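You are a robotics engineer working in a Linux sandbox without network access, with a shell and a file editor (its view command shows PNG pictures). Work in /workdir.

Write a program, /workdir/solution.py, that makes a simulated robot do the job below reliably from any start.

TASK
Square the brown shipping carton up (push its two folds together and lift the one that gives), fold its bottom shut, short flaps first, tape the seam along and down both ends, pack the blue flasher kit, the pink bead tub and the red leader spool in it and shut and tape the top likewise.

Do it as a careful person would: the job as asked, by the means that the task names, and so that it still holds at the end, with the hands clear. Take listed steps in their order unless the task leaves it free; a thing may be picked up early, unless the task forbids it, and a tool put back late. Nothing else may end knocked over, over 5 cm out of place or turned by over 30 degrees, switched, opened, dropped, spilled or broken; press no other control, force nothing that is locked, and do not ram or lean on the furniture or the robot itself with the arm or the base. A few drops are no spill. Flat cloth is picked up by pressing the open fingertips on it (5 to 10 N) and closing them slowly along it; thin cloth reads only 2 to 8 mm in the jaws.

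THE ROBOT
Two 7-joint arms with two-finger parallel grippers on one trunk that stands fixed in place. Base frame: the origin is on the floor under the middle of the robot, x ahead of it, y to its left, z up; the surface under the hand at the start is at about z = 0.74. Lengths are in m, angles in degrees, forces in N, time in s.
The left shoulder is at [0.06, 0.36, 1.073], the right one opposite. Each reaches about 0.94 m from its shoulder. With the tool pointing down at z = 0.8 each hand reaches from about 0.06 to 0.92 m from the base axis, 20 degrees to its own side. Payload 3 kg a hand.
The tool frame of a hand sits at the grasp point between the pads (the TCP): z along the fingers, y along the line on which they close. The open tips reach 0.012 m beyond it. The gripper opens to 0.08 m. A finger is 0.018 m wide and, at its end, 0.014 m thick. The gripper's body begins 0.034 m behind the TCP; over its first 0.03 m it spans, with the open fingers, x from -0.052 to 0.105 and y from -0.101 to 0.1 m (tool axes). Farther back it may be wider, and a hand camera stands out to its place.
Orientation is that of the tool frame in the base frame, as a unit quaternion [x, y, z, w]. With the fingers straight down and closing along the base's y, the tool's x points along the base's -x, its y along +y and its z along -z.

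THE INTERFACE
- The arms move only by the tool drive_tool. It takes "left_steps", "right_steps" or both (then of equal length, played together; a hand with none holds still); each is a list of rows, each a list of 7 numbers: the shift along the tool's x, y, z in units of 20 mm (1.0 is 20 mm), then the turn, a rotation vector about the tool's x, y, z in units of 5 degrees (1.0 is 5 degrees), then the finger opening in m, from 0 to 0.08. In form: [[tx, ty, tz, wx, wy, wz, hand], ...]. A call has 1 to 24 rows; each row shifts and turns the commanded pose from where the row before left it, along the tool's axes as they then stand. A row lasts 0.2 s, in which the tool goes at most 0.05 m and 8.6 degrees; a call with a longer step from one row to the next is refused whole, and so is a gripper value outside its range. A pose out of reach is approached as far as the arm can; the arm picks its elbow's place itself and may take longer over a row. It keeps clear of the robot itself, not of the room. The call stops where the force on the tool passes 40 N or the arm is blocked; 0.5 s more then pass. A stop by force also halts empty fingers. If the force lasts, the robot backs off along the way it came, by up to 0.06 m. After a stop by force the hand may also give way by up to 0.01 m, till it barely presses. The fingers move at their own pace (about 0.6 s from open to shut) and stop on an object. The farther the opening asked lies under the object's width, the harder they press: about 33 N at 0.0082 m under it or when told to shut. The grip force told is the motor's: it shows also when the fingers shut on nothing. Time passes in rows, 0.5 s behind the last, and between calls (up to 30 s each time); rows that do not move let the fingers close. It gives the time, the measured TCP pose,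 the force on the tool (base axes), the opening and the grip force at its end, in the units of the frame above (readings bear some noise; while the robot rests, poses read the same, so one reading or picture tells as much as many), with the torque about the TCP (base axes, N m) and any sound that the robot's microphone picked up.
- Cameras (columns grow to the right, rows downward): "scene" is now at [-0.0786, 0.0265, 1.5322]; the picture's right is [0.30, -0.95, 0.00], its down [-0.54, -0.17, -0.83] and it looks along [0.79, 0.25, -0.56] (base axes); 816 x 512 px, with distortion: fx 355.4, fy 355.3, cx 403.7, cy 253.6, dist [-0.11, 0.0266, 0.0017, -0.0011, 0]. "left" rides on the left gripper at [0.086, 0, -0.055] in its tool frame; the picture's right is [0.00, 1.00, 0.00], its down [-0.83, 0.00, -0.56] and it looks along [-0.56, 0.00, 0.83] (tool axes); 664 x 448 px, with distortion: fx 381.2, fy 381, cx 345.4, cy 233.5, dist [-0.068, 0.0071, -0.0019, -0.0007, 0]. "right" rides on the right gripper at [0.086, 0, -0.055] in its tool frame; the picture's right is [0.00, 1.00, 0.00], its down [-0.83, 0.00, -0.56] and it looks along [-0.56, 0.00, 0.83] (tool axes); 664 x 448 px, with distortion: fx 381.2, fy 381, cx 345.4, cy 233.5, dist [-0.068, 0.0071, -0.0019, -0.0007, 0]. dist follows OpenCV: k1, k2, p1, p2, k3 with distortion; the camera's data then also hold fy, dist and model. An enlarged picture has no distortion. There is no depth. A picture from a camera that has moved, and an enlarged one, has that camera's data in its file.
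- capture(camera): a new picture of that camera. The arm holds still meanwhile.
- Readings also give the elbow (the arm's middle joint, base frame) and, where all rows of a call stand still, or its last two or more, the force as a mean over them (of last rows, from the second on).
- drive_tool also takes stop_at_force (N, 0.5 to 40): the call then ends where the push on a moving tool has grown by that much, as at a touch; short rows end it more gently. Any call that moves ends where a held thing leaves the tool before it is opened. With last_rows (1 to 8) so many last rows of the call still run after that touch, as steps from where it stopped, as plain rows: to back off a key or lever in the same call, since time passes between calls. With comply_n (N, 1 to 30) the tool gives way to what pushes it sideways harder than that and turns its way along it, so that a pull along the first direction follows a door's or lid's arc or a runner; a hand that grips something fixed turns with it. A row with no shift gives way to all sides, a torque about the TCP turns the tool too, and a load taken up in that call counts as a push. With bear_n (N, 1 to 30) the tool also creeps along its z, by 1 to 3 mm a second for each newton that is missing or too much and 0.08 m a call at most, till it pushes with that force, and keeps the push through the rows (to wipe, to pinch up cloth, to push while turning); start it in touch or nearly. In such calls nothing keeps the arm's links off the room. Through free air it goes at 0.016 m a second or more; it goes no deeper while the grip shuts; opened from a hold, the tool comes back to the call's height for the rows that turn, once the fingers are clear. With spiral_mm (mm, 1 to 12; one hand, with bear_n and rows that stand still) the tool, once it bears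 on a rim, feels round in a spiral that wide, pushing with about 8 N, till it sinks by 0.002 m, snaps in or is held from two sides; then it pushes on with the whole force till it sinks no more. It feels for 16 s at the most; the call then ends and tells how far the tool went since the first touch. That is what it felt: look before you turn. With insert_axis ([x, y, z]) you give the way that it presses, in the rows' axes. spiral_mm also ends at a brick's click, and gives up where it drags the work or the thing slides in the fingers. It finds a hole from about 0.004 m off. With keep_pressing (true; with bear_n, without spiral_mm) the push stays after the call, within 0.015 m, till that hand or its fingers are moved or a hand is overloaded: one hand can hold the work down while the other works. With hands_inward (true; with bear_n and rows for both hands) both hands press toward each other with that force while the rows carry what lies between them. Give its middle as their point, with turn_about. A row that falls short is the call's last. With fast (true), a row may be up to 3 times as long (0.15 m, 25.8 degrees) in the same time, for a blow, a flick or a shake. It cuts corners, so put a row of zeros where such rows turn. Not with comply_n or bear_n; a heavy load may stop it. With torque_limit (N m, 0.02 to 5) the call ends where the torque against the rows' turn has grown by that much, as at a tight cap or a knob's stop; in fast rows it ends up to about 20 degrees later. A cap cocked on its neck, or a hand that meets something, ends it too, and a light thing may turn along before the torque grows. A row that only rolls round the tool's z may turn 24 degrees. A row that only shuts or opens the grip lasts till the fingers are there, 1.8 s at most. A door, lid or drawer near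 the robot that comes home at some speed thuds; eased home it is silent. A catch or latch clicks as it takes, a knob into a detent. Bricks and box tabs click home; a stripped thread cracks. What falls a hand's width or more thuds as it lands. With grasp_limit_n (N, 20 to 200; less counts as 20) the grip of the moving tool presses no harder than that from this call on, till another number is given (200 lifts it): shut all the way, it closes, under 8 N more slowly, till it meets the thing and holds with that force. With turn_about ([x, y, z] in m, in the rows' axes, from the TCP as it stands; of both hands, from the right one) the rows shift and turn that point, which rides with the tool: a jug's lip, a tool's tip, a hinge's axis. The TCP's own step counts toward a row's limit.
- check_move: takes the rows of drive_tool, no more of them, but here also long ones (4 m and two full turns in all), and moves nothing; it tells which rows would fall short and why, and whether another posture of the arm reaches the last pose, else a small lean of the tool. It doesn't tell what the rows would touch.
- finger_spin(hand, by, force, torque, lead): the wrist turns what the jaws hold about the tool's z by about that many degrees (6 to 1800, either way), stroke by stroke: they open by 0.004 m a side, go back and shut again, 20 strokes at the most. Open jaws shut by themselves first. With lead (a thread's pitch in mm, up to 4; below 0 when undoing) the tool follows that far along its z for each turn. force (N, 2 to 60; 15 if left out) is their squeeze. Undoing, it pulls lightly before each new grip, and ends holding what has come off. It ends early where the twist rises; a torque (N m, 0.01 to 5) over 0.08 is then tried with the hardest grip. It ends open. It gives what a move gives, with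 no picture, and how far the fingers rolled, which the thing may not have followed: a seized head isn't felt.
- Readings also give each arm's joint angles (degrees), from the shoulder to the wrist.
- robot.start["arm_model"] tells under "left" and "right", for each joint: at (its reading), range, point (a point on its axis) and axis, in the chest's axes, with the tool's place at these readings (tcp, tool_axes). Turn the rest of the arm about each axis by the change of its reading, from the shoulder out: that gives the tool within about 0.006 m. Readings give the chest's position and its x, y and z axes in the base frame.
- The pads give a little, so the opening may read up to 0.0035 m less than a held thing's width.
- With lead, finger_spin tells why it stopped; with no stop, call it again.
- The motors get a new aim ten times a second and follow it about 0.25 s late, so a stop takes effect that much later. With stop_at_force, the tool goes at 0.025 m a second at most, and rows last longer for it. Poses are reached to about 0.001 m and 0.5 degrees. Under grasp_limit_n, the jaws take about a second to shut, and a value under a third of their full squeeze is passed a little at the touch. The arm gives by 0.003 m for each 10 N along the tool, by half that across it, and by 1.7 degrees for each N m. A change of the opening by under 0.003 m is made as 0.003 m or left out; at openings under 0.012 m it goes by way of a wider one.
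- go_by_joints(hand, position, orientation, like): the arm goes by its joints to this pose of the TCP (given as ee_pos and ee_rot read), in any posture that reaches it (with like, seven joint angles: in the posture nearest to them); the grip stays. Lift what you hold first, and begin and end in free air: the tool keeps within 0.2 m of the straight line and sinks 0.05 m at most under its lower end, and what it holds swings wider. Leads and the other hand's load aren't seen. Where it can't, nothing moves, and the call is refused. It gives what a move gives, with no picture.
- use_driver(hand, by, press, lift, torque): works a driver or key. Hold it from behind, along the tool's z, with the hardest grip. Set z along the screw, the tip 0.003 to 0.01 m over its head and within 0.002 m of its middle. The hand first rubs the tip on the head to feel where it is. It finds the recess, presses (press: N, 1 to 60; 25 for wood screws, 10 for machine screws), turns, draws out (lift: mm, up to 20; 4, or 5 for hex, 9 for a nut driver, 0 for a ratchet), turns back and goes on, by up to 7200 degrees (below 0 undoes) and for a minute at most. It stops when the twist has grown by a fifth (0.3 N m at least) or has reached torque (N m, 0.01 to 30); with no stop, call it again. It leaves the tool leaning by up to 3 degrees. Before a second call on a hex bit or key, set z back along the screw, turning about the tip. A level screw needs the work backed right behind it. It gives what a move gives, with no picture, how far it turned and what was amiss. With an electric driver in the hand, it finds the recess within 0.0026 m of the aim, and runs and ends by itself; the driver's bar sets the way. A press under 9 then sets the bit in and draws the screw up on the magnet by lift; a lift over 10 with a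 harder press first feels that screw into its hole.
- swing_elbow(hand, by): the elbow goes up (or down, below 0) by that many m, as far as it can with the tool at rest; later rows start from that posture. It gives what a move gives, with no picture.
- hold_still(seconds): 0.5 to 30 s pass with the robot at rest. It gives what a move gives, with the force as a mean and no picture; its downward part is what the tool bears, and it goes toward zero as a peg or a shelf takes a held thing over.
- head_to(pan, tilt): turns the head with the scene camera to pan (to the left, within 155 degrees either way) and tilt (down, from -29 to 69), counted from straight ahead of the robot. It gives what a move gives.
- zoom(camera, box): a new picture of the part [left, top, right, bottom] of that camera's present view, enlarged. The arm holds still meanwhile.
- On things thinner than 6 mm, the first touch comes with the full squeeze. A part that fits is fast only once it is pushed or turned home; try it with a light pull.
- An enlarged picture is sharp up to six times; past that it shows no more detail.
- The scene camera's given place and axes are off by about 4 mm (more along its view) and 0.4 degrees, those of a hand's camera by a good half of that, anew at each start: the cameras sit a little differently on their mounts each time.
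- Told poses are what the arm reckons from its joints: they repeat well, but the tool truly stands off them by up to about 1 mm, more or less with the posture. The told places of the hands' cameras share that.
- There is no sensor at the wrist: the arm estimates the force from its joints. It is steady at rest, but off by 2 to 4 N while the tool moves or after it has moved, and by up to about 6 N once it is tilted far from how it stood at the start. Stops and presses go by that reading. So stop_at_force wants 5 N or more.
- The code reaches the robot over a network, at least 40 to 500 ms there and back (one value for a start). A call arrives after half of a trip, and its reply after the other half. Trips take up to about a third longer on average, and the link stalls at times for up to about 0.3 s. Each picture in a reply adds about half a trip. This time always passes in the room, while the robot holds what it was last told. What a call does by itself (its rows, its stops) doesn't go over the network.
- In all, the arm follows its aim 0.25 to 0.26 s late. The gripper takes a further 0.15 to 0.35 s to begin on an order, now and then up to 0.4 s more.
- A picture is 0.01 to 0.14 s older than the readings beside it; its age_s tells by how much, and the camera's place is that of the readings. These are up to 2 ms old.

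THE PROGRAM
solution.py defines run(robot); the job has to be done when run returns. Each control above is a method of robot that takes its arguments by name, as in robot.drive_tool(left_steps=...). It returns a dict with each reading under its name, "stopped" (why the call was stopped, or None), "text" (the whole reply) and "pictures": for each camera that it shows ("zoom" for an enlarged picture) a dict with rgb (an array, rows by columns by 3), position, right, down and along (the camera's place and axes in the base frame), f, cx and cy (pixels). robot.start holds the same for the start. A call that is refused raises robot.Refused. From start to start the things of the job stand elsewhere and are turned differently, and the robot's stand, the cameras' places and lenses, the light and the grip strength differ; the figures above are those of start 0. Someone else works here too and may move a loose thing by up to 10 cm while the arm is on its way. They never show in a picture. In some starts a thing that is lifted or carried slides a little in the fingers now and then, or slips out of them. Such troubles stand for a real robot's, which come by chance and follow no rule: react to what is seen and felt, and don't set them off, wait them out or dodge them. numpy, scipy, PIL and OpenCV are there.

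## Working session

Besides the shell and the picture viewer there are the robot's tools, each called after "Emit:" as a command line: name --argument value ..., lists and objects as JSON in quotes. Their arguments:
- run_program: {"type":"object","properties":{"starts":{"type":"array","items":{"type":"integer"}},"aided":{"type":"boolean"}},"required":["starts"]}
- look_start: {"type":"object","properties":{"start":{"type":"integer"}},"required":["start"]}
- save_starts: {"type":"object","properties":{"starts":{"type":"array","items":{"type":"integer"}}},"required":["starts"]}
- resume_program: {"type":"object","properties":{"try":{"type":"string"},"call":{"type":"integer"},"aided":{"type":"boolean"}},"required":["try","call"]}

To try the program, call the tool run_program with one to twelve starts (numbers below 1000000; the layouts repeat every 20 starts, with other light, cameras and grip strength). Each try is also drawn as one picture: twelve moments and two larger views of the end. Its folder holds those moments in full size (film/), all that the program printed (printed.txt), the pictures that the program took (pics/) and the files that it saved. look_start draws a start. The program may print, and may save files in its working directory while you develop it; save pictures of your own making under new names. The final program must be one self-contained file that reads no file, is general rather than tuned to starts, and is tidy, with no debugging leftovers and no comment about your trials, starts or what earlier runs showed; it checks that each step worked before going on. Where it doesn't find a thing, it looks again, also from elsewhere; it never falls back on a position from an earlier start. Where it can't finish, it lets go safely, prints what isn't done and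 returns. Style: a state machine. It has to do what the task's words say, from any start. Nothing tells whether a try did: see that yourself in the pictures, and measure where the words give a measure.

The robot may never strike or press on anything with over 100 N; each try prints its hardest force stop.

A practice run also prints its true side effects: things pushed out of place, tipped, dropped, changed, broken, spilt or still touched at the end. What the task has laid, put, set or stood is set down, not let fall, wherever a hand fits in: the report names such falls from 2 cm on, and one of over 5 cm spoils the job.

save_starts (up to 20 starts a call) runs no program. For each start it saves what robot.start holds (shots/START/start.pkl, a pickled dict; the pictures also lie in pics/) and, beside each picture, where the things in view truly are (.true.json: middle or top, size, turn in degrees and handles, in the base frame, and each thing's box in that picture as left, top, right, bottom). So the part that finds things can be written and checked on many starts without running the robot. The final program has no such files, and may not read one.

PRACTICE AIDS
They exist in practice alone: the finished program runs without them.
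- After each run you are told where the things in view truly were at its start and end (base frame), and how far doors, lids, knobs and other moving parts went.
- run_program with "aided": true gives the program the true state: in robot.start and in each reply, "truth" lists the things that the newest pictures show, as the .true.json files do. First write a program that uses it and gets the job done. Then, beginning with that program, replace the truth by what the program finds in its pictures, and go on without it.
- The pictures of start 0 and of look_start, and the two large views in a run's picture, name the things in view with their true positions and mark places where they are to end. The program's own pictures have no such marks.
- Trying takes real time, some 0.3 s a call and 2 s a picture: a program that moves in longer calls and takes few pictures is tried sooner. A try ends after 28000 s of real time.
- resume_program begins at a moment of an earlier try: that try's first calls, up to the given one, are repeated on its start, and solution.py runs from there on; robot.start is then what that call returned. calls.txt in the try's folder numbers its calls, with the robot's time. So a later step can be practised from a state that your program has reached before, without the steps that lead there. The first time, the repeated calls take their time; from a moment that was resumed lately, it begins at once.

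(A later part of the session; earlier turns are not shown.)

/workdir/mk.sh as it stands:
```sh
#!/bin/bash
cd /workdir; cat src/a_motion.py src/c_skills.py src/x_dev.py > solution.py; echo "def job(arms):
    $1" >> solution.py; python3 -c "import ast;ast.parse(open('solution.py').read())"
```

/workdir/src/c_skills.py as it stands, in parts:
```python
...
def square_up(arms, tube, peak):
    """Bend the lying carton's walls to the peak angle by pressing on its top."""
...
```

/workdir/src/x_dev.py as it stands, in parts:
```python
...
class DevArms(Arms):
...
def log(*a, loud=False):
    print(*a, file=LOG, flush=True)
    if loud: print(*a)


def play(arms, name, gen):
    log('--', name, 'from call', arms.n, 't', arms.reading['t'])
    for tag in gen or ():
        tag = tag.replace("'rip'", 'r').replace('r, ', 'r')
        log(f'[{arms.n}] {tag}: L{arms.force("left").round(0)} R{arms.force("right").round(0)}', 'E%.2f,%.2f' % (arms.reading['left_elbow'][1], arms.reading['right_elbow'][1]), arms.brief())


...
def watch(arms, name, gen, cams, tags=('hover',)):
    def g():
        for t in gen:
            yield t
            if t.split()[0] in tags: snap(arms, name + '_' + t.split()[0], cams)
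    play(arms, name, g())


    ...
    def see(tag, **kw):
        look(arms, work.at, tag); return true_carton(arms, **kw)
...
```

```bash
cd /workdir; cat src/c_skills.py
```

```text
# ---------------------------------------------------------------- handling the carton

def steps(start, end, size):
    """Values from just after start to end, at most size apart."""
    return np.linspace(start, end, math.ceil(abs(end - start) / size) + 1)[1:]


def raised(pose, by):
    return (pose[0] + by * Z, *pose[1:])


def press(arms, hand, pose, force, deepest=0.02):
    """Lower the hand along pose(depth) until it bears down with that force; tells the depth."""
    depth, free = 0.0, min(arms.force(hand)[2], 3)
    while (missing := force + free - arms.force(hand)[2]) > 1.5:
        depth += min(0.005, missing / 3000)
        if depth > deepest:
            raise Trouble("there is nothing to press on")
        arms.move(hand, pose(depth), step=0.003)
    return depth


def drag(arms, flat, end):
    """Press the open left fingertips on the flat carton and draw it to another place."""
    def on(place, z):
        return place(-0.03, 0, 0.022 + z), tool(-Z, place.u), 0.07

    arms.go(left=on(flat, 0.13))
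    yield "hover"
    arms.go(left=on(flat, 0.002), step=0.025)
    depth = press(arms, "left", lambda d: on(flat, 0.002 - d), 7)
    yield "pressed %.4f" % depth
    arms.go(left=[on(flat.toward(end, k), 0.002 - depth) for k in steps(0, 1, 0.06)])
    yield "dragged"
    arms.go(left=on(end, 0.06))


def upper_crease(tube, angle):
    """The inside of the lying carton's upper right crease, when its short walls stand at that angle."""
    return tube(-INNER_L - 2 * INNER_W * cos(angle), 0, BOARD + 2 * INNER_W * sin(angle))


def corner_at(tube, point, tilt):
    """The open right hand across the creases, with the tip of its right finger at a point."""
    R = tool(leaning(tube.u, tilt), -tube.w)
    return point - R @ [0, -0.0175, 0.012], R, 0.035


def open_carton(arms, flat, higher=0.0, squeeze=0.011, peak=130):
    """Push the two folds together, lift the right one and take it past square, so that the walls stay upright.

    The folds only give when the fingertips push on them at the height of their creases.
    """
    u = flat.u

    def stop(inward, tilt=7.0, z=0.0):
        R = tool(leaning(-u, tilt), u)
        height = np.interp(tilt, [7, 18, 33], [0.0048, 0.009, 0.016])
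        return flat(INNER_L - inward, 0, height + z) - R @ [-0.009, 0, 0.012], R, 0.04

    def pushing(side, inward, z=0.0):
        return stop(inward, 7, z) if side > 0 else corner_at(flat, upper_crease(flat, 2) + inward * u + (z + higher) * Z, 10)

    def lifting(side, angle):
        inward = np.interp(angle, [8, 30, 84], [squeeze, 0.004, 0.002])
        if side > 0:
            return stop(inward, np.interp(angle, [40, 58, 80], [7, 18, 33]))
        return corner_at(flat, upper_crease(flat, angle) + inward * u + (0.002 + higher) * Z, 10)

    arms.both(lambda s, z: pushing(s, -0.012, z), [0.13])
    yield "hover"
    arms.both(lambda s, z: pushing(s, -0.012, z), [0.025])
    arms.both(lambda s, z: pushing(s, -0.012, z), [0], step=0.007)
    arms.both(pushing, [squeeze], step=0.003)
    yield "squeezed"
    arms.go(right=lifting(-1, 8), step=0.003)
    yield "a8"
    arms.both(lifting, steps(8, 34, 1.5))
    yield "a34"
    arms.both(lifting, steps(34, 60, 2.5))
    yield "a60"
    arms.both(lifting, steps(60, 84, 2.5))
    yield "a84"
    on_top = lambda angle, depth: corner_at(flat, upper_crease(flat, angle) + 0.002 * u + (0.002 - depth) * Z, 4)
    arms.go(right=on_top(84, 0), turn=2)
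    depth = press(arms, "right", lambda d: on_top(84, d), 18)
    yield "pressed %.4f" % depth
    arms.go(left=[arms.shifted("left", 0.02 * u + 0.04 * Z), (flat(0.22, 0.03, 0.25), tool(-Z, u))])
    yield "left gone"
    yield from bend(arms, on_top, depth, 84, peak)


def bend(arms, on_top, depth, start, peak):
    """Take the walls to the peak angle with the hand that presses on the top, and let them come back."""
    def eased(angle):
        return on_top(angle, depth - np.interp(abs(angle - 90), [12, 32], [0, 0.005]))

    arms.go(right=[eased(a) for a in steps(start, peak, 3)])
    yield "peak"
    arms.wait(5)
    yield "held"
    arms.go(right=[on_top(a, depth - 0.012) for a in steps(peak, 90, 4)])
    arms.go(right=arms.shifted("right", 0.08 * Z))
    yield "free"


def square_up(arms, tube, peak):
    """Bend the lying carton's walls to the peak angle by pressing on its top."""
    def on_top(angle, depth):
        return corner_at(tube, upper_crease(tube, angle) + (0.01 if peak > 90 else 0.165) * tube.u + (0.005 - depth) * Z, 0)

    arms.go(right=on_top(tube.skew, -0.1))
    yield "hover"
    arms.go(right=on_top(tube.skew, 0), step=0.025)
    depth = press(arms, "right", lambda d: on_top(tube.skew, d), 16)
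    yield "pressed %.4f" % depth
    yield from bend(arms, on_top, depth, tube.skew, peak)


def pinch(side, middle, u, half, tilt, lean):
    """Shut fingers on an end wall, tipped toward it by tilt; lean turns the hand about the line between the hands."""
    w, out = np.cross(u, Z), side * u
    R = tool(leaning(w, lean) * cos(tilt) - out * sin(tilt), -w * cos(lean) - Z * sin(lean))
    return tip_on(R, middle + half * out, out) + 0.014 * sin(tilt) * leaning(w, lean), R, 0.0


def carry(arms, hold, shares, apart):
    """Take the carton by its end walls and move it: hold(side, share of the way, half gap) tells the hands' poses."""
    tight = OUT_L - 0.0025
    arms.both(lambda s, _: raised(hold(s, 0, apart), 0.07), [0])
    yield "hover"
    arms.both(lambda s, _: hold(s, 0, 0.128), [0])
    arms.both(lambda s, _: hold(s, 0, tight), [0], step=0.004)
    yield "pinched"
    arms.both(lambda s, k: raised(hold(s, k, tight), min(0.002, 0.03 * k)), shares)
    yield "moved"
    arms.both(lambda s, _: hold(s, 1, tight), [0], step=0.002)
    arms.both(lambda s, _: hold(s, 1, 0.128), [0], step=0.005)
    arms.both(lambda s, _: raised(hold(s, 1, apart), 0.07), [0])


def tip_over(arms, grip, edge, end, turn, lean):
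    """Tip the carton by a quarter turn over one of its lower edges, which glides to end meanwhile."""
    def hold(side, share, half):
        place = edge.toward(end, share)
        Q = rot(Z, azimuth(place.u) - azimuth(edge.u)) @ rot(edge.u, turn * share)
        return pinch(side, place.at + Q @ (grip - edge.at), place.u, half, 65, lean - turn * share)

    yield from carry(arms, hold, steps(0, 1, 0.03), 0.16)


def slide(arms, box, end, hinge):
    """Turn and slide the carton with its upper flaps folded in."""
    def hold(side, share, half):
        place = box.toward(end, share)
        return pinch(side, place(0, 0.035, hinge - 0.012), place.u, half, *((24, 14) if side > 0 else (18, -38)))

    yield from carry(arms, hold, steps(0, 1, 0.05), 0.132)


def flap_push(R, crease, out, angle, radius, clear=0.0):
    """Shut fingers on the outside of a flap that stands at angle (inward from upright) on its crease."""
    normal = out * cos(angle) + Z * sin(angle)
    point = crease + radius * (Z * cos(angle) - out * sin(angle)) + (BOARD / 2 + clear) * normal
    return tip_on(R, point, normal), R, 0.0


def fold_short_flaps(arms, box, hinge):
    """Fold both short flaps in together, and well past level, so that they spring back less."""
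    def push(side, angle, clear=0.0):
        R = tool(leaning(-side * box.u, np.interp(angle, [60, 90, 115], [45, 55, 45])), -box.w)
        return flap_push(R, box(side * HALF_L, -0.006 * side, hinge - SHORT_DROP), side * box.u, angle,
                         np.interp(angle, [60, 90, 115], [0.06, 0.042, 0.034]), clear)

    arms.both(lambda s, _: (push(s, 0, 0.03)[0] + 0.07 * Z, *push(s, 0)[1:]), [0])
    yield "hover"
    arms.both(lambda s, _: push(s, 0, 0.012), [0])
    arms.both(push, [0, *steps(0, 60, 4)])
    yield "s60"
    arms.both(push, steps(60, 118, 4))
    yield "s118"
    arms.wait(5)
    arms.both(lambda s, a: push(s, a, 0.003), steps(118, 50, 6))
    arms.go(arms.shifted("left", 0.09 * Z + 0.05 * box.u), arms.shifted("right", 0.09 * Z - 0.05 * box.u))


def fold_long_flaps(arms, box, hinge, start):
    """The right hand turns the far long flap in by its end, which also keeps the carton in place.

    The left hand holds the short flaps down until they are under that flap, and then folds the near one.
    """
    def by_end(angle, opening=0.0, back=0.0):
        up = Z * cos(angle) - box.w * sin(angle)
        R = tool(box.u * sin(80) - up * cos(80), up)
        return box(-0.1, HALF_W, hinge) + 0.055 * up - back * R[:, 2], R, opening

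    def on_short_flaps(z, w=0.003):
        R = tool(leaning(box.w, 20), box.w)
        return box(0, w, hinge + z) - R @ [-0.009, 0, 0.012], R, 0.08

    def near(angle, clear=0.0):
        return flap_push(tool(leaning(box.w, 20), box.u), box(-0.02, -HALF_W, hinge), -box.w, angle, 0.063, clear)

    def far(angle, clear=0.0):
        return flap_push(tool(leaning(box.u, 55), box.u), box(-0.09, HALF_W, hinge), box.w, angle, 0.06, clear)

    arms.go([on_short_flaps(0.2), on_short_flaps(0.11)], [raised(by_end(start, 0.06, 0.08), 0.08), by_end(start, 0.06, 0.05)])
    yield "hover"
    arms.go(right=by_end(start, 0.06), step=0.015)
    arms.grip("right", 0.0, grasp_limit_n=25)
    arms.wait(0.7)
    yield "gripped %.4f" % arms.width("right")
    arms.go(left=on_short_flaps(0.04))
    arms.go(left=on_short_flaps(-0.0075), step=0.006)
    yield "held"
    arms.go(right=[by_end(a) for a in steps(start, 42, 4)])
    yield "a42"
    arms.go(left=on_short_flaps(0.008), step=0.005)
    arms.go(left=[on_short_flaps(0.033, -0.002), on_short_flaps(0.12, -0.05)])
    arms.go(right=[by_end(a) for a in steps(42, 60, 4)])
    yield "a60"
    arms.go(left=[raised(near(start - 10, 0.012), 0.06), near(start - 10, 0.012)])
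    arms.go(left=[near(a) for a in steps(start - 10, 45, 4)])
    yield "b45"
    arms.go(left=[*(near(a) for a in steps(45, 90, 4)), near(90, -0.004)])
    yield "b90"
    arms.go(right=[by_end(a) for a in steps(60, 42, 6)])
    arms.grip("right", 0.025)
    arms.go(right=by_end(42, 0.025, 0.04), step=0.015)
    yield "released"
    arms.go(right=[raised(by_end(42, 0.0, 0.04), 0.05), raised(far(30, 0.005), 0.02), far(30, 0.005)])
    arms.go(right=[far(a) for a in steps(30, 90, 5)])
    yield "a90"
    arms.wait(5)
    angles = steps(90, 36, 6)
    arms.go([near(a, 0.003) for a in angles], [far(a, 0.003) for a in angles])
    arms.go(arms.shifted("left", 0.1 * Z - 0.03 * box.w), arms.shifted("right", 0.1 * Z - 0.05 * box.u))


def long_flap_hand(box, side):
    """Axes and outward direction for working both long flaps at once: the left hand has the near one."""
    return tool(leaning(-side * box.u, 20), side * box.u), -side * box.w


def spread_long_flaps(arms, box, hinge):
    """Bend both long flaps outward, so that a hand fits into the carton."""
    def push(side, angle, clear=0.0):
        R, out = long_flap_hand(box, side)
        normal = -out * cos(angle) + Z * sin(angle)
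        point = box(0.025 * side, 0, hinge) + out * HALF_W + 0.06 * (Z * cos(angle) + out * sin(angle))
        return tip_on(R, point + (BOARD / 2 + clear) * normal, normal), R, 0.0

    arms.both(lambda s, _: (push(s, 0, 0.008)[0] + 0.07 * Z, *push(s, 0)[1:]), [0])
    yield "hover"
    arms.both(lambda s, _: push(s, 0, 0.008), [0])
    arms.both(push, steps(-4, 40, 4))
    yield "o40"
    arms.both(push, steps(40, 92, 4))
    yield "o92"
    arms.wait(4)
    arms.both(lambda s, a: push(s, a, 0.003), steps(92, 30, 6))
    arms.go(arms.shifted("left", 0.1 * Z), arms.shifted("right", 0.1 * Z))


def raise_long_flaps(arms, box, hinge):
    """Push the spread long flaps back by their edges, until they stay about upright."""
    def push(side, angle, clear=0.0):
        R, out = long_flap_hand(box, side)
        edge = box(0.025 * side, 0, hinge) + out * (HALF_W + FLAP * sin(angle)) + Z * FLAP * cos(angle)
        return edge + out * (0.016 + clear) - 0.014 * Z - 0.012 * R[:, 2], R, 0.0

    arms.both(lambda s, _: (push(s, 65, 0.008)[0] + 0.1 * Z, *push(s, 0)[1:]), [0])
    yield "hover"
    arms.both(lambda s, _: push(s, 65, 0.008), [0])
    arms.both(push, steps(65, 0, 4))
    yield "i30"
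    arms.both(lambda s, a: push(s, a, 0.004), steps(0, 40, 6))
    arms.go(arms.shifted("left", 0.08 * Z), arms.shifted("right", 0.08 * Z))


# ---------------------------------------------------------------- taping

def gun_axes(gun):
    return rot(Z, azimuth(gun.u))


def gun_grasp(gun, z=0.0):
    return gun(z=GUN_HEIGHT + z) + gun_axes(gun) @ GUN_GRIP, tool(-Z, -gun.u)


def take_gun(arms, gun, lift=0.24):
    arms.go(right=(*gun_grasp(gun, 0.12), 0.055))
    yield "hover"
    arms.go(right=gun_grasp(gun))
    arms.grip("right", 0.0, grasp_limit_n=200)
    arms.wait(0.7)
    arms.go(right=gun_grasp(gun, lift), step=0.03)
    yield "lifted"


def put_gun_back(arms, gun, lift=0.24, via=None):
    arms.go(right=[gun_grasp(via or gun, lift), gun_grasp(gun, 0.015)], step=0.03, turn=6)
    arms.go(right=gun_grasp(gun), step=0.005)
    arms.grip("right", 0.05)
    arms.go(right=gun_grasp(gun, 0.15))


def tape_seam(arms, box, hinge):
    """Roll the tape up one end wall, along the seam and down the other end wall, and cut it there."""
    top = hinge + BOARD / 2
    t, length = -box.u, 2 * OUT_L
    start = box(OUT_L, 0, top)
    in_hand = DOWN @ (GUN_ROLLER - GUN_GRIP)

    def gun(along, z, lean, aside=0.0):
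        """The roller's middle from the seam's start; lean tips the handle back."""
        R = tool(-box.w, Z * cos(lean) - t * sin(lean))
        return start + along * t + z * Z + aside * box.w - R @ in_hand, R, 0.0

    def roller():
        p, R = arms.pose("right")
        return np.array([t, box.w, Z]) @ (p + R @ in_hand - start)

    def feel(pose, depth):
        """Step toward a wall until the wrist feels it; tells the depth at which the roller met it."""
        arms.go(right=pose(depth), step=0.006)
        free = arms.torque("right") @ box.w
        for depth in steps(depth, 0.015, 0.0015):
            arms.go(right=pose(depth))
            if abs(arms.torque("right") @ box.w - free) > 0.35:
                return depth - 0.002
        raise Trouble("the roller does not reach the wall")

    def on_both_flaps(z, opening):
        return box(-0.03, 0, top + 0.012 + z), tool(-Z, rot(Z, -10) @ t), opening

    def on_near_flap(z):
        R = tool(rot(box.w, -12) @ leaning(box.w, 27), -box.w)
        return box(0, -0.06, top + z) - R @ [0.009, 0, 0.012], R, 0.0

    arms.go(left=[on_both_flaps(0.2, 0.06), on_both_flaps(0.11, 0.06)])
    yield "hover"
    arms.go(left=on_both_flaps(0.06, 0.06))
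    arms.go(left=on_both_flaps(0.02, 0.06), step=0.008)
    arms.go(left=[on_both_flaps(0.008, 0.035), on_both_flaps(-0.012, 0.035)], step=0.003)
    yield "held"
    arms.go(right=[gun(0.01, 0.25 - top, 0, 0.17), gun(-0.045, 0.03, 6, 0.03), gun(-0.035, -TAPE_DOWN, 6)], step=0.03, turn=6)
    wall = feel(lambda d: gun(d - ROLLER_RADIUS, -TAPE_DOWN, 6), -0.009)
    yield "wall %.4f %s %s" % (wall, roller(), arms.sounds)
    arms.go(right=gun(wall - 0.0075, -0.004, 6), step=0.004)
    yield "up %s %s" % (roller(), arms.sounds)
    arms.go(right=[gun(wall - 0.012, 0.003, 6), gun(wall - 0.01, 0.012, 6), gun(wall - 0.002, 0.017, 6), gun(wall + 0.009, 0.017, 4)],
            step=0.005)
    level, free = 0.017, arms.force("right")[2]
    while arms.force("right")[2] - free < 5:
        level -= 0.002
        if level < 0:
            raise Trouble("the roller does not reach the flaps")
        arms.go(right=gun(wall + 0.009, level, 4))
    arms.go(right=gun(0.03, level, 0), step=0.005)
    yield "top %.4f %s %s" % (level, roller(), arms.sounds)
    p, R = arms.aim["left"]
    arms.go(left=[(p + 0.045 * Z, R), (p + 0.06 * Z - 0.09 * box.w, R), on_near_flap(0.04), on_near_flap(0.008)])
    arms.go(left=on_near_flap(-0.006), step=0.003)
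    yield "side"
    arms.go(right=[gun(0.12, level, -10), gun(length - 0.03, level, -45), gun(length - 0.005, level + 0.002, -62)], step=0.007, turn=4)
    yield "end %s %s" % (roller(), arms.sounds)
    arms.go(right=[gun(length + 0.004, 0.014, -62), gun(length + 0.019, 0.004, -62)], step=0.005)
    wall = length + ROLLER_RADIUS - feel(lambda d: gun(length + ROLLER_RADIUS - d, -0.01, -62), -0.008)
    yield "wall %.4f %s %s" % (wall - length - ROLLER_RADIUS, roller(), arms.sounds)
    arms.go(right=[gun(wall - 0.0045, -0.005, -62), gun(wall - 0.0045, -TAPE_DOWN, -62)], step=0.004)
    yield "down %s %s" % (roller(), arms.sounds)
    arms.sounds.clear()
    for lean in (-46, -42, -38, -34):
        arms.go(right=gun(wall - 0.004, -TAPE_DOWN, lean), turn=3)
        yield "cut %d %s" % (lean, arms.sounds)
        if "snap" in arms.sounds:
            break
    arms.sounds.clear()
    arms.go(right=gun(length + 0.045, -0.04, -35), step=0.01)
    arms.go(on_near_flap(0.14), gun(length + 0.03, 0.05, -20, 0.05), step=0.03, turn=6)


# ---------------------------------------------------------------- packing

PACK_TILT = 25


def item_grasp(at, height, toward, offset, z=0.0):
    """The left hand on a thing, tipped toward its camera's side so that the camera clears the carton's rim."""
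    R = tool(leaning(toward, PACK_TILT), toward)
    return at + offset * toward + (height - 0.017 + z) * Z - 0.012 * R[:, 2], R


def pack_item(arms, box, at, toward, height, size, offset, slot, base):
    arms.go(left=item_grasp(at, height, toward, offset, 0.09))
    yield "hover"
    arms.go(left=item_grasp(at, height, toward, offset), step=0.025)
    arms.grip("left", 0.0, grasp_limit_n=20)
    arms.wait(0.7)
    yield "gripped %.4f" % arms.width("left")
    arms.go(left=item_grasp(at, height, toward, offset, 0.24), step=0.03)
    side = box.w if slot > 0 else -box.w
    inside = lambda z: item_grasp(box(0, slot, base), height, side, offset, z)
    arms.go(left=[inside(0.24 - base), inside(0.18 - base)], step=0.03)
    yield "over"
    arms.go(left=inside(0.07), step=0.015)
    yield "in"
    touched = arms.go(left=inside(-0.002), step=0.005, stop_at_force=7)
    yield "down %s %s" % (touched, arms.pose("left")[0] - inside(0)[0])
    arms.grip("left", min(0.08, size + 0.016))
    arms.go(left=inside(0.24 - base), step=0.02)
```

```bash
cd /workdir; cat src/x_dev.py
```

```text
# ---------------------------------------------------------------- development only
import pickle, json
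np.set_printoptions(precision=4, suppress=True, linewidth=200)
CARTON = 'brown shipping carton'


class DevArms(Arms):
    def __init__(self, robot):
        self.n = 0; self.truth = {t['name']: t for t in robot.start.get('truth', [])}; self.fresh = set(self.truth)
        super().__init__(robot)

    def call(self, name, **kw):
        k = len(getattr(self, 'sounds', []))
        r = super().call(name, **kw)
        self.n += 1
        if r.get('truth'):
            self.fresh = {t['name'] for t in r['truth']}
            self.truth.update({t['name']: t for t in r['truth']})
        odd = [s for s in self.sounds[k:] if s not in ('rip', 'snap')]
        if odd: log('  heard', self.n, odd)
        if r.get('stopped') or 'out of reach' in r['text']:
            log('  stop', self.n, r.get('stopped'), [l for l in r['text'].split('\n') if 'out of reach' in l], self.force('left'), self.force('right'), self.pose('left')[0], self.pose('right')[0])
        return r

    def brief(self):
        s = []
        for n in sorted(self.fresh):
            t = self.truth[n]
            if 'now' in t and (abs(t['now']) > 2.5) and n[22:] not in ('back wall', 'right wall'):
                s.append(''.join(w[0] for w in n.split()[3:]) + '=%.0f' % t['now'])
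            elif n == CARTON:
                s.append('C%s y%.0f t%.0f' % (t['centre'], t['yaw'], t['tilt']))
        return ' '.join(s)


LOG = open('log.txt', 'w')


def log(*a, loud=False):
    print(*a, file=LOG, flush=True)
    if loud: print(*a)


def play(arms, name, gen):
    log('--', name, 'from call', arms.n, 't', arms.reading['t'])
    for tag in gen or ():
        tag = tag.replace("'rip'", 'r').replace('r, ', 'r')
        log(f'[{arms.n}] {tag}: L{arms.force("left").round(0)} R{arms.force("right").round(0)}', 'E%.2f,%.2f' % (arms.reading['left_elbow'][1], arms.reading['right_elbow'][1]), arms.brief())


def look(arms, mid, tag):
    x = max(mid[0], 0.45)
    arms.go(**{h: (*arms.shifted(h, max(0, 1.06 - arms.aim[h][0][2]) * Z), 0.08) for h in HANDS})
    for h, s in SIDE.items(): arms.go_by_joints(h, np.array([x, mid[1] + 0.29 * s, 1.15]), tool(leaning(-s * Y, 10), s * Y))
    snap(arms, tag, ('left', 'right', 'scene'))


def true_carton(arms, lying=False, near=Y):
    T = {n[22:]: t for n, t in arms.truth.items() if n.startswith(CARTON) and n in arms.fresh}
    c = lambda n: np.array(T[n]['centre'])
    skew = T['left wall']['now'] if 'left wall' in T else T['right wall']['now']
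    u = -heading(T['']['yaw']) if lying else unit((c('left wall') - c('right wall')) * [1, 1, 0])
    if u @ near < 0: u = -u
    at = c('') if lying else (c('left wall') + c('right wall')) / 2
    return Place(spot(*at[:2]), u, skew)


def true_thing(arms, name):
    t = arms.truth[name]
    return Place(spot(*t['centre'][:2]), heading(t['yaw']))


ITEMS = {'blue flasher kit': (0.03, 0.05), 'pink bead tub': (0.034, 0.052), 'red leader spool': (0.032, 0.056)}


def snap(arms, tag, cams):
    pics, seen = {}, set()
    for cam in cams:
        r = arms.call('capture', camera=cam) if cam != 'scene' else arms.call('zoom', camera='scene', box=ZOOM)
        pics[cam] = next(iter(r['pictures'].values())); seen |= arms.fresh
    arms.fresh = seen
    pickle.dump((tag, pics, {n: arms.truth[n] for n in seen}, {k: v for k, v in arms.reading.items() if k not in ('pictures', 'truth')}), open('look_%03d_%s.pkl' % (arms.n, tag), 'wb'))
    log(f'[{arms.n}] look {tag}', arms.brief(), ' '.join('%s%s' % (n.split()[-1], arms.truth[n]['centre']) for n in (G, *ITEMS) if n in seen))


G = 'red tape gun'
ZOOM = [222, 110, 594, 343]


def watch(arms, name, gen, cams, tags=('hover',)):
    def g():
        for t in gen:
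            yield t
            if t.split()[0] in tags: snap(arms, name + '_' + t.split()[0], cams)
    play(arms, name, g())


def pipeline(arms, first, last, edge=None, lane=None, home=None):
    todo = lambda k: first <= k <= last
    ALL = ('left', 'right', 'scene')
    if todo(0):
        arms.call('head_to', pan=0, tilt=50)
        look(arms, spot(0.5, -0.08), 'first')
        edge = min((0.245, 0.295, 0.345, 0.395), key=lambda e: abs(e + 0.225 - np.mean([arms.truth[n]['centre'][0] for n in (G, *ITEMS)])))
        edge = table_edge(arms)
        lane = min(arms.truth[n]['centre'][1] - (0.028 if n[0] != 'b' else 0.06 * abs(sin(arms.truth[n]['yaw'])) + 0.025 * abs(cos(arms.truth[n]['yaw']))) for n in ITEMS)
        home = true_thing(arms, G)
        log('edge', edge, 'lane', lane, 'home', home)
    yf = min(lane - 0.28, -0.11); cy = max(yf, np.interp(edge, [0.295, 0.395], [-0.22, -0.16]))
    aside = Place(spot(edge + 0.15, yf - 0.45), heading(-20)); via = Place(spot(edge + 0.16, home.at[1] - 0.09), heading(-5))
    work = Place(spot(max(edge + 0.12, 0.45), cy), Y)
    tape = Place(spot(np.interp(edge, [0.245, 0.395], [0.395, 0.525]), -0.12), heading(np.interp(edge, [0.245, 0.395], [46, 26])))
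    def see(tag, **kw):
        look(arms, work.at, tag); return true_carton(arms, **kw)
    def take(lift):
        arms.go(right=(*gun_grasp(true_thing(arms, G), 0.14), 0.08)); snap(arms, 'gun_above', ('right', 'scene'))
        watch(arms, 'gun', take_gun(arms, true_thing(arms, G), lift), ('right',), ('lifted',))
    if todo(0):
        take(0.015); put_gun_back(arms, aside, 0.015, via)
        watch(arms, 'drag', drag(arms, see('flat', lying=True), Place(spot(max(edge + 0.15, 0.46), yf), Y)), ('left', 'scene'))
        watch(arms, 'open', open_carton(arms, see('dragged', lying=True)), ALL)
    if todo(1):
        b = see('lying', lying=True); peak = 130
        for _ in range(4):
            log('peak', peak, 'rest', b.skew, loud=True)
            if abs(b.skew - 90) < 1.5: break
            give = abs(peak - b.skew); peak = 90 + give * np.sign(90 - b.skew)
            play(arms, 'square', square_up(arms, b, peak)); b = see('lying', lying=True)
        watch(arms, 'stand', tip_over(arms, b(-0.135 * cos(b.skew) / sin(b.skew), -0.035, 0.135), replace(b, at=b(0, 0.1255)), replace(work, at=work(0, -OUT_W)), 90, 10), ALL)
    def shut(k, up, start):
        H = HINGE[up]
        if todo(k): play(arms, 'short', fold_short_flaps(arms, see(up + '_open'), H))
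        if todo(k + 1) and start: play(arms, 'raise', raise_long_flaps(arms, see('top_short_spread'), H))
        if todo(k + 1): play(arms, 'long', fold_long_flaps(arms, see(up + '_short'), H, start))
        if todo(k + 2): play(arms, 'slide', slide(arms, see(up + '_long'), tape, H))
        if todo(k + 4):
            b = see(up + '_roof'); take(0.24)
            watch(arms, 'tape', tape_seam(arms, b, H), ('right',), ('side', 'down')); snap(arms, 'gun_after', ('right',)); play(arms, 'back', put_gun_back(arms, aside))
        if todo(k + 5):
            play(arms, 'slide', slide(arms, see(up + '_taped'), replace(work, at=spot(work.at[0], max(cy, home.at[1] + 0.27))) if start else work, H))
    shut(2, 'bottom', 0)
    xb = max(edge + 0.05, 0.40)
    if todo(8):
        b = see('bottom_back')
        play(arms, 'lay', tip_over(arms, b(0, 0.055, 0.16), replace(b, at=b(0, -OUT_W)), Place(spot(xb + 0.179, cy), Y), -90, -78))
    if todo(9):
        b = see('lying_shut', lying=True)
        play(arms, 'upright', tip_over(arms, b(0, 0.033, 0.135), replace(b, at=b(0, -0.0533)), replace(work, at=work(0, OUT_W)), -90, -70))
    if todo(10): play(arms, 'spread', spread_long_flaps(arms, see('top_empty'), HINGE['top']))
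    for k, (name, slot, base, offset) in enumerate((('blue flasher kit', -0.002, 0.004, 0.014), ('pink bead tub', -0.03, 0.034, 0), ('red leader spool', 0.03, 0.034, 0))):
        if todo(11 + k):
            b = see('top_pack%d' % k)
            def pose():
                it = true_thing(arms, name); toward = it.u * np.sign(it.u @ heading(200))
                if k == 1:
                    d = true_thing(arms, 'red leader spool').at - it.at; toward = unit(d)
                return it.at, (-X if k == 2 else toward)
            at, toward = pose()
            arms.go(left=[(*item_grasp(at, 0.03, toward, 0, 0.24), 0.08), item_grasp(at, 0.03, toward, 0, 0.12)]); snap(arms, 'item%d_above' % k, ('left', 'scene'))
            watch(arms, name, pack_item(arms, b, *pose(), *ITEMS[name], offset, slot, base), ('left',), ('over',))
    shut(15, 'top', -14)
    if todo(21):
        see('top_back'); take(0.015); put_gun_back(arms, home, 0.015, via)
    look(arms, work.at, 'end')


def run(robot):
    arms = DevArms(robot)
    try:
        job(arms)
    except Trouble as e:
        log('TROUBLE', e, arms.n, arms.reading['left_joint angles'], arms.reading['right_joint angles'], arms.brief(), loud=True)
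        arms.call('capture', camera='scene')


def table_edge(arms):
    pic = arms.call('capture', camera='scene')['pictures']['scene']
    x, y = np.meshgrid(np.arange(0.15, 0.6, 0.002), np.arange(-0.3, 0.1, 0.01), indexing='ij')
    R = np.array([pic['right'], pic['down'], pic['along']]); K = np.array([[pic['f'], 0, pic['cx']], [0, pic['fy'], pic['cy']], [0, 0, 1]])
    m = cv2.projectPoints((np.stack([x, y, 0 * x + TABLE], -1).reshape(-1, 3) - pic['position']) @ R.T, np.zeros(3), np.zeros(3), K, np.array(pic['dist']))[0].reshape(*x.shape, 2).astype(np.float32)
    im = cv2.blur(cv2.remap(pic['rgb'], m[..., 0], m[..., 1], cv2.INTER_LINEAR).astype(float), (3, 3))
    g = ((im[..., 1] > im[..., 0] * 1.08) & (im[..., 1] > im[..., 2] * 1.0) & (im.sum(-1) > 60)).mean(1) > 0.35
    return min((0.245, 0.295, 0.345, 0.395), key=lambda e: abs(e - x[np.argmax(np.convolve(g, np.ones(8))[7:] == 8), 0]))
```

```bash
cd /workdir; python3 - <<'E'
import re
p='src/x_dev.py'; s=open(p).read()
old=s[s.index("        b = see('lying', lying=True); peak = 130"):s.index("        watch(arms, 'stand'")]
new='''        b = see('lying', lying=True); peak = 133.5
        for _ in range(4):
            log('peak', peak, 'rest', b.skew, loud=True)
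            if abs(b.skew - 90) < 2.5: break
            peak = min(134, 124 + 2 * (90 - b.skew)) if b.skew < 90 else 76
            play(arms, 'square', square_up(arms, b, peak)); b = see('lying', lying=True)
'''
s=s.replace(old,new); open(p,'w').write(s)
p='src/c_skills.py'; s=open(p).read(); s=s.replace("peak=130)","peak=133.5)"); open(p,'w').write(s)
E
./mk.sh 'pipeline(arms,0,21)'
```

```text
(no output)
```

Emit:
run_program --starts '[1,4,17,18]' --aided true

```text
start 1: the program crashed; ended at 803 s after 386 calls; force stops 0; side effects: none; picture: runs/061_start1/film.png
truly, at the start (base frame, m): blue flasher kit middle [0.636, 0.156, 0.755], turned -96.0 degrees; brown shipping carton inside top [0.401, -0.044, 0.818], turned -98.0 degrees; pink bead tub middle [0.511, 0.186, 0.757], turned -106.0 degrees; red leader spool middle [0.403, 0.175, 0.756], turned -90.0 degrees; brown shipping carton back top flap middle [0.512, -0.211, 0.751], turned to 0.0 degrees (shut 90.0, open 0.0); brown shipping carton back wall middle [0.424, -0.199, 0.751], turned to 178.0 degrees (shut 90.0, open 0.0); brown shipping carton front top flap middle [0.533, -0.063, 0.742], turned to 0.0 degrees (shut 90.0, open 0.0); brown shipping carton left top flap middle [0.534, -0.027, 0.748], turned to 0.0 degrees (shut 90.0, open 0.0); brown shipping carton left wall middle [0.45, -0.015, 0.748], turned to 2.0 degrees (shut 90.0, open 0.0); brown shipping carton back bottom flap middle [0.336, -0.186, 0.751], turned to 0.0 degrees (shut 90.0, open 0.0); brown shipping carton front bottom flap middle [0.357, -0.038, 0.742], turned to 0.0 degrees (shut 90.0, open 0.0); brown shipping carton left bottom flap middle [0.366, -0.003, 0.748], turned to 0.0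 degrees (shut 90.0, open 0.0); red tape gun middle [0.54, -0.391, 0.769], turned 10.0 degrees; carton leaflet middle [0.861, -0.101, 0.873], turned -100.0 degrees; mug middle [0.92, 0.4, 0.787], turned 130.0 degrees
truly, at the end (base frame, m): brown shipping carton middle [0.488, -0.187, 0.792], turned -144.0 degrees; red leader spool middle [0.461, -0.15, 0.79], turned 35.0 degrees; brown shipping carton back top flap middle [0.416, -0.085, 0.867], turned to 50.4 degrees (shut 90.0, open 0.0); brown shipping carton left top flap middle [0.503, -0.081, 0.841], turned to 86.9 degrees (shut 90.0, open 0.0); brown shipping carton front top flap middle [0.471, -0.163, 0.868], turned to 48.8 degrees (shut 90.0, open 0.0); brown shipping carton back wall middle [0.399, -0.062, 0.792], turned to 90.1 degrees (shut 90.0, open 0.0); brown shipping carton left wall middle [0.534, -0.059, 0.792], turned to 89.9 degrees (shut 90.0, open 0.0); brown shipping carton right top flap middle [0.383, -0.167, 0.841], turned to 87.0 degrees (shut 90.0, open 0.0); red tape gun middle [0.445, -0.639, 0.769], turned -20.0 degrees
truly, parts that move: brown shipping carton back top flap turns from 90 (shut) to 0 (open) degrees: 0 at the start, -89 to 89.3 on the way, 50.4 at the end; brown shipping carton back wall turns from 90 (shut) to 0 (open) degrees: 178 at the start, 45 to 178 on the way, 90.1 at the end; brown shipping carton front top flap turns from 90 (shut) to 0 (open) degrees: 0 at the start, -89 to 86.6 on the way, 48.8 at the end; brown shipping carton left top flap turns from 90 (shut) to 0 (open) degrees: 0 at the start, 0 to 107.6 on the way, 86.9 at the end; brown shipping carton left wall turns from 90 (shut) to 0 (open) degrees: 2 at the start, 2 to 135 on the way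, 89.9 at the end; brown shipping carton back bottom flap turns from 90 (shut) to 0 (open) degrees: 0 at the start, 0 to 90.3 on the way, 90 at the end; brown shipping carton front bottom flap turns from 90 (shut) to 0 (open) degrees: 0 at the start, 0 to 90.3 on the way, 90 at the end; brown shipping carton left bottom flap turns from 90 (shut) to 0 (open) degrees: 0 at the start, 0 to 111.8 on the way, 89.7 at the end
peak 133.5 rest 90.0
Traceback (most recent call last):
  File "solution.py", line 805, in run
    job(arms)
    ~~~^^^^^^
  File "solution.py", line 822, in job
    pipeline(arms,0,21)
    ~~~~~~~~^^^^^^^^^^^
  File "solution.py", line 796, in pipeline
    shut(15, 'top', -14)
    ~~~~^^^^^^^^^^^^^^^^
  File "solution.py", line 772, in shut
    b = see(up + '_roof'); take(0.24)
  File "solution.py", line 749, in see
    look(arms, work.at, tag); return true_carton(arms, **kw)
                                     ~~~~~~~~~~~^^^^^^^^^^^^
  File "solution.py", line 697, in true_carton
    u = -heading(T['']['yaw']) if lying else unit((c('left wall') - c('right wall')) * [1, 1, 0])
                                                                    ~^^^^^^^^^^^^^^
  File "solution.py", line 695, in <lambda>
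    c = lambda n: np.array(T[n]['centre'])
                           ~^^^
KeyError: 'right wall'

start 4: the program ran to its end; ended at 503 s after 260 calls; force stops 0; side effects: order kit was dropped, not set down; blue flasher kit was let fall 7 cm into its place; picture: runs/061_start4/film.png
truly, at the start (base frame, m): brown shipping carton middle [0.562, -0.054, 0.742], turned -78.0 degrees; blue flasher kit middle [0.695, 0.237, 0.755], turned 104.0 degrees; brown shipping carton inside top [0.518, -0.064, 0.818], turned -78.0 degrees; pink bead tub middle [0.572, 0.16, 0.757], turned -53.0 degrees; red leader spool middle [0.474, 0.116, 0.756], turned -86.0 degrees; brown shipping carton back wall middle [0.594, -0.201, 0.751], turned to 178.0 degrees (shut 90.0, open 0.0); brown shipping carton back bottom flap middle [0.507, -0.22, 0.751], turned to 0.0 degrees (shut 90.0, open 0.0); brown shipping carton back top flap middle [0.681, -0.182, 0.751], turned to 0.0 degrees (shut 90.0, open 0.0); red tape gun middle [0.576, -0.41, 0.769], turned 23.0 degrees; brown shipping carton front bottom flap middle [0.475, -0.073, 0.742], turned to 0.0 degrees (shut 90.0, open 0.0); brown shipping carton left wall middle [0.554, -0.02, 0.748], turned to 2.0 degrees (shut 90.0, open 0.0); brown shipping carton left bottom flap middle [0.471, -0.038, 0.748], turned to 0.0 degrees (shut 90.0, open 0.0); brown shipping carton front top flap middle [0.649, -0.035, 0.742], turned to 0.0 degrees (shut 90.0, open 0.0); brown shipping carton left top flap middle [0.637, -0.002, 0.748], turned to 0.0 degrees (shut 90.0, open 0.0); carton leaflet middle [0.884, -0.062, 0.873], turned -87.0 degrees
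truly, at the end (base frame, m): brown shipping carton middle [0.557, -0.194, 0.792], turned -89.0 degrees; blue flasher kit middle [0.694, 0.233, 0.755], turned 107.0 degrees; brown shipping carton inside top [0.481, -0.195, 0.748], turned -89.0 degrees; pink bead tub middle [0.572, 0.16, 0.757], turned -53.0 degrees; red leader spool middle [0.474, 0.116, 0.756], turned -86.0 degrees; brown shipping carton right top flap middle [0.483, -0.307, 0.877], turned to -0.0 degrees (shut 90.0, open 0.0); carton leaflet middle [0.884, -0.062, 0.873], turned -87.0 degrees; brown shipping carton left top flap middle [0.478, -0.084, 0.877], turned to 0.0 degrees (shut 90.0, open 0.0); brown shipping carton right wall middle [0.483, -0.307, 0.792], turned to 90.0 degrees (shut 90.0, open 0.0); brown shipping carton left wall middle [0.478, -0.084, 0.792], turned to 90.0 degrees (shut 90.0, open 0.0); brown shipping carton back top flap middle [0.374, -0.198, 0.867], turned to -50.5 degrees (shut 90.0, open 0.0); brown shipping carton front top flap middle [0.587, -0.193, 0.867], turned to -50.4 degrees (shut 90.0, open 0.0); red tape gun middle [0.496, -0.645, 0.769], turned -21.0 degrees; brown shipping carton left bottom flap middle [0.479, -0.122, 0.746], turned to 89.9 degrees (shut 90.0, open 0.0)
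truly, parts that move: brown shipping carton back wall turns from 90 (shut) to 0 (open) degrees: 178 at the start, 45 to 178 on the way, 90 at the end; brown shipping carton back bottom flap turns from 90 (shut) to 0 (open) degrees: 0 at the start, 0 to 90.3 on the way, 90.2 at the end; brown shipping carton back top flap turns from 90 (shut) to 0 (open) degrees: 0 at the start, -88.5 to 2.8 on the way, -50.5 at the end; brown shipping carton front bottom flap turns from 90 (shut) to 0 (open) degrees: 0 at the start, 0 to 90.3 on the way, 90.2 at the end; brown shipping carton left wall turns from 90 (shut) to 0 (open) degrees: 2 at the start, 2 to 135 on the way, 90 at the end; brown shipping carton left bottom flap turns from 90 (shut) to 0 (open) degrees: 0 at the start, 0 to 108.8 on the way, 89.9 at the end; brown shipping carton front top flap turns from 90 (shut) to 0 (open) degrees: 0 at the start, -88.5 to 1.7 on the way, -50.4 at the end; brown shipping carton left top flap turns from 90 (shut) to 0 (open) degrees: 0 at the start, 0 to 0 on the way, 0 at the end
peak 133.5 rest 90.0
TROUBLE stopped in row 5 (left hand): the held thing left the tool; the commanded pose is now the measured one 259 [19.4, 26.5, -12.4, 109.8, 44.0, 42.6, 80.5] [-12.9, -22.8, -6.7, 130.1, 7.2, 75.8, -111.0] C[0.557, -0.194, 0.792] y-89 t90 btf=-50 ftf=-50 lbf=90 lw=90

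start 17: the program ran to its end; ended at 556 s after 320 calls; force stops 1, the hardest at 44 N; side effects: order box left top is still touched; order box right top is still touched; picture: runs/061_start17/film.png
truly, at the start (base frame, m): brown shipping carton middle [0.396, 0.057, 0.742], turned -85.0 degrees; blue flasher kit middle [0.603, 0.257, 0.755], turned 66.0 degrees; brown shipping carton inside top [0.351, 0.053, 0.818], turned -85.0 degrees; pink bead tub middle [0.501, 0.282, 0.757], turned -123.0 degrees; red leader spool middle [0.378, 0.29, 0.756], turned -84.0 degrees; brown shipping carton back top flap middle [0.498, -0.084, 0.751], turned to 0.0 degrees (shut 90.0, open 0.0); brown shipping carton front top flap middle [0.484, 0.065, 0.742], turned to 0.0 degrees (shut 90.0, open 0.0); brown shipping carton back wall middle [0.41, -0.093, 0.751], turned to 178.0 degrees (shut 90.0, open 0.0); brown shipping carton left top flap middle [0.477, 0.1, 0.748], turned to 0.0 degrees (shut 90.0, open 0.0); brown shipping carton left wall middle [0.393, 0.092, 0.748], turned to 2.0 degrees (shut 90.0, open 0.0); brown shipping carton back bottom flap middle [0.321, -0.101, 0.751], turned to 0.0 degrees (shut 90.0, open 0.0); carton leaflet middle [0.833, -0.017, 0.873], turned -74.0 degrees; red tape gun middle [0.491, -0.3, 0.769], turned 18.0 degrees; brown shipping carton front bottom flap middle [0.307, 0.048, 0.742], turned to 0.0 degrees (shut 90.0, open 0.0); brown shipping carton left bottom flap middle [0.308, 0.084, 0.748], turned to 0.0 degrees (shut 90.0, open 0.0)
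truly, at the end (base frame, m): brown shipping carton middle [0.585, -0.117, 0.87], turned -92.0 degrees; blue flasher kit middle [0.53, -0.114, 0.771], turned -2.0 degrees; brown shipping carton inside top [0.547, -0.116, 0.79], turned -92.0 degrees; red leader spool middle [0.538, -0.112, 0.813], turned 80.0 degrees; brown shipping carton left top flap middle [0.478, -0.004, 0.897], turned to 4.2 degrees (shut 90.0, open 0.0); brown shipping carton right top flap middle [0.471, -0.222, 0.898], turned to 4.7 degrees (shut 90.0, open 0.0); brown shipping carton right wall middle [0.518, -0.227, 0.828], turned to 89.8 degrees (shut 90.0, open 0.0); brown shipping carton left wall middle [0.525, -0.003, 0.827], turned to 89.8 degrees (shut 90.0, open 0.0); brown shipping carton front top flap middle [0.519, -0.114, 0.908], turned to 61.7 degrees (shut 90.0, open 0.0); brown shipping carton right bottom flap middle [0.546, -0.19, 0.788], turned to 87.5 degrees (shut 90.0, open 0.0); brown shipping carton left bottom flap middle [0.551, -0.042, 0.787], turned to 87.3 degrees (shut 90.0, open 0.0); brown shipping carton back top flap middle [0.407, -0.111, 0.857], turned to -1.4 degrees (shut 90.0, open 0.0); brown shipping carton back wall middle [0.458, -0.113, 0.784], turned to 90.2 degrees (shut 90.0, open 0.0); brown shipping carton front bottom flap middle [0.604, -0.117, 0.792], turned to 49.0 degrees (shut 90.0, open 0.0); brown shipping carton back bottom flap middle [0.524, -0.116, 0.742], turned to 55.8 degrees (shut 90.0, open 0.0); carton leaflet middle [0.833, -0.017, 0.873], turned -74.0 degrees
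truly, parts that move: brown shipping carton back top flap turns from 90 (shut) to 0 (open) degrees: 0 at the start, -1.6 to 2.5 on the way, -1.4 at the end; brown shipping carton front top flap turns from 90 (shut) to 0 (open) degrees: 0 at the start, -0.9 to 143.1 on the way, 61.7 at the end; brown shipping carton back wall turns from 90 (shut) to 0 (open) degrees: 178 at the start, 45 to 178 on the way, 90.2 at the end; brown shipping carton left top flap turns from 90 (shut) to 0 (open) degrees: 0 at the start, 0 to 4.2 on the way, 4.2 at the end; brown shipping carton left wall turns from 90 (shut) to 0 (open) degrees: 2 at the start, 2 to 135 on the way, 89.8 at the end; brown shipping carton back bottom flap turns from 90 (shut) to 0 (open) degrees: 0 at the start, -0.2 to 90.3 on the way, 55.8 at the end; brown shipping carton front bottom flap turns from 90 (shut) to 0 (open) degrees: 0 at the start, 0 to 90.3 on the way, 49 at the end; brown shipping carton left bottom flap turns from 90 (shut) to 0 (open) degrees: 0 at the start, 0 to 108.9 on the way, 87.3 at the end
peak 133.5 rest 89.7
TROUBLE stopped in row 8 (right hand): the force on the tool passed its limit at 44 N (the readings are from after the stop); the commanded pose is now the measured one 319 [25.7, 15.3, 5.7, 129.0, 76.4, 37.2, -34.7] [-4.4, 6.3, 7.5, 140.8, 64.7, 49.0, -44.7] C[0.585, -0.117, 0.87] y-92 t124 bbf=56 fbf=49 ftf=62 lbf=87 ltf=4 lw=90 rbf=88 rtf=5

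start 18: the program ran to its end; ended at 584 s after 324 calls; force stops 1, the hardest at 46 N; side effects: order box left top is still touched; order box right top is still touched; order kit was dropped, not set down; blue flasher kit was let fall 6 cm into its place; picture: runs/061_start18/film.png
truly, at the start (base frame, m): brown shipping carton middle [0.574, -0.055, 0.742], turned -93.0 degrees; blue flasher kit middle [0.713, 0.132, 0.755], turned -114.0 degrees; brown shipping carton inside top [0.529, -0.053, 0.818], turned -93.0 degrees; pink bead tub middle [0.615, 0.137, 0.757], turned -87.0 degrees; red leader spool middle [0.495, 0.177, 0.756], turned -108.0 degrees; brown shipping carton back bottom flap middle [0.477, -0.2, 0.751], turned to 0.0 degrees (shut 90.0, open 0.0); brown shipping carton back wall middle [0.566, -0.205, 0.751], turned to 178.0 degrees (shut 90.0, open 0.0); brown shipping carton back top flap middle [0.654, -0.21, 0.751], turned to 0.0 degrees (shut 90.0, open 0.0); brown shipping carton front bottom flap middle [0.485, -0.051, 0.742], turned to 0.0 degrees (shut 90.0, open 0.0); brown shipping carton left bottom flap middle [0.491, -0.016, 0.748], turned to 0.0 degrees (shut 90.0, open 0.0); brown shipping carton left wall middle [0.576, -0.02, 0.748], turned to 2.0 degrees (shut 90.0, open 0.0); red tape gun middle [0.584, -0.41, 0.769], turned 2.0 degrees; brown shipping carton front top flap middle [0.662, -0.06, 0.742], turned to 0.0 degrees (shut 90.0, open 0.0); brown shipping carton left top flap middle [0.66, -0.025, 0.748], turned to 0.0 degrees (shut 90.0, open 0.0)
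truly, at the end (base frame, m): brown shipping carton middle [0.662, -0.163, 0.87], turned -92.0 degrees; blue flasher kit middle [0.606, -0.164, 0.771], turned 178.0 degrees; brown shipping carton inside top [0.623, -0.162, 0.79], turned -92.0 degrees; pink bead tub middle [0.651, -0.17, 0.791], turned -67.0 degrees; red leader spool middle [0.622, -0.144, 0.811], turned 66.0 degrees; brown shipping carton left top flap middle [0.556, -0.05, 0.897], turned to 4.1 degrees (shut 90.0, open 0.0); brown shipping carton right top flap middle [0.547, -0.267, 0.898], turned to 4.8 degrees (shut 90.0, open 0.0); brown shipping carton left wall middle [0.603, -0.049, 0.827], turned to 89.7 degrees (shut 90.0, open 0.0); brown shipping carton right wall middle [0.594, -0.273, 0.828], turned to 89.7 degrees (shut 90.0, open 0.0); brown shipping carton front top flap middle [0.596, -0.16, 0.908], turned to 61.7 degrees (shut 90.0, open 0.0); brown shipping carton right bottom flap middle [0.622, -0.236, 0.787], turned to 87.6 degrees (shut 90.0, open 0.0); brown shipping carton left bottom flap middle [0.629, -0.089, 0.787], turned to 87.3 degrees (shut 90.0, open 0.0); brown shipping carton back top flap middle [0.484, -0.157, 0.857], turned to -1.3 degrees (shut 90.0, open 0.0); brown shipping carton back wall middle [0.535, -0.159, 0.784], turned to 90.3 degrees (shut 90.0, open 0.0); brown shipping carton front bottom flap middle [0.68, -0.165, 0.791], turned to 49.2 degrees (shut 90.0, open 0.0); brown shipping carton back bottom flap middle [0.601, -0.162, 0.742], turned to 56.0 degrees (shut 90.0, open 0.0)
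truly, parts that move: brown shipping carton back bottom flap turns from 90 (shut) to 0 (open) degrees: 0 at the start, -0.2 to 90.3 on the way, 56 at the end; brown shipping carton back wall turns from 90 (shut) to 0 (open) degrees: 178 at the start, 45 to 178 on the way, 90.3 at the end; brown shipping carton back top flap turns from 90 (shut) to 0 (open) degrees: 0 at the start, -1.9 to 2.8 on the way, -1.3 at the end; brown shipping carton front bottom flap turns from 90 (shut) to 0 (open) degrees: 0 at the start, 0 to 90.3 on the way, 49.2 at the end; brown shipping carton left bottom flap turns from 90 (shut) to 0 (open) degrees: 0 at the start, 0 to 114.7 on the way, 87.3 at the end; brown shipping carton left wall turns from 90 (shut) to 0 (open) degrees: 2 at the start, 2 to 135 on the way, 89.7 at the end; brown shipping carton front top flap turns from 90 (shut) to 0 (open) degrees: 0 at the start, -0.8 to 143 on the way, 61.7 at the end; brown shipping carton left top flap turns from 90 (shut) to 0 (open) degrees: 0 at the start, 0 to 4.1 on the way, 4.1 at the end
peak 133.5 rest 89.8
TROUBLE stopped in row 8 (right hand): the force on the tool passed its limit at 46 N (the readings are from after the stop); the commanded pose is now the measured one 323 [32.2, 27.3, -1.6, 111.0, 71.7, 40.3, -26.4] [-3.2, 16.7, -0.4, 125.6, 57.5, 56.1, -41.9] C[0.662, -0.163, 0.87] y-92 t124 bbf=56 fbf=49 ftf=62 lbf=87 ltf=4 lw=90 rbf=88 rtf=5
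```

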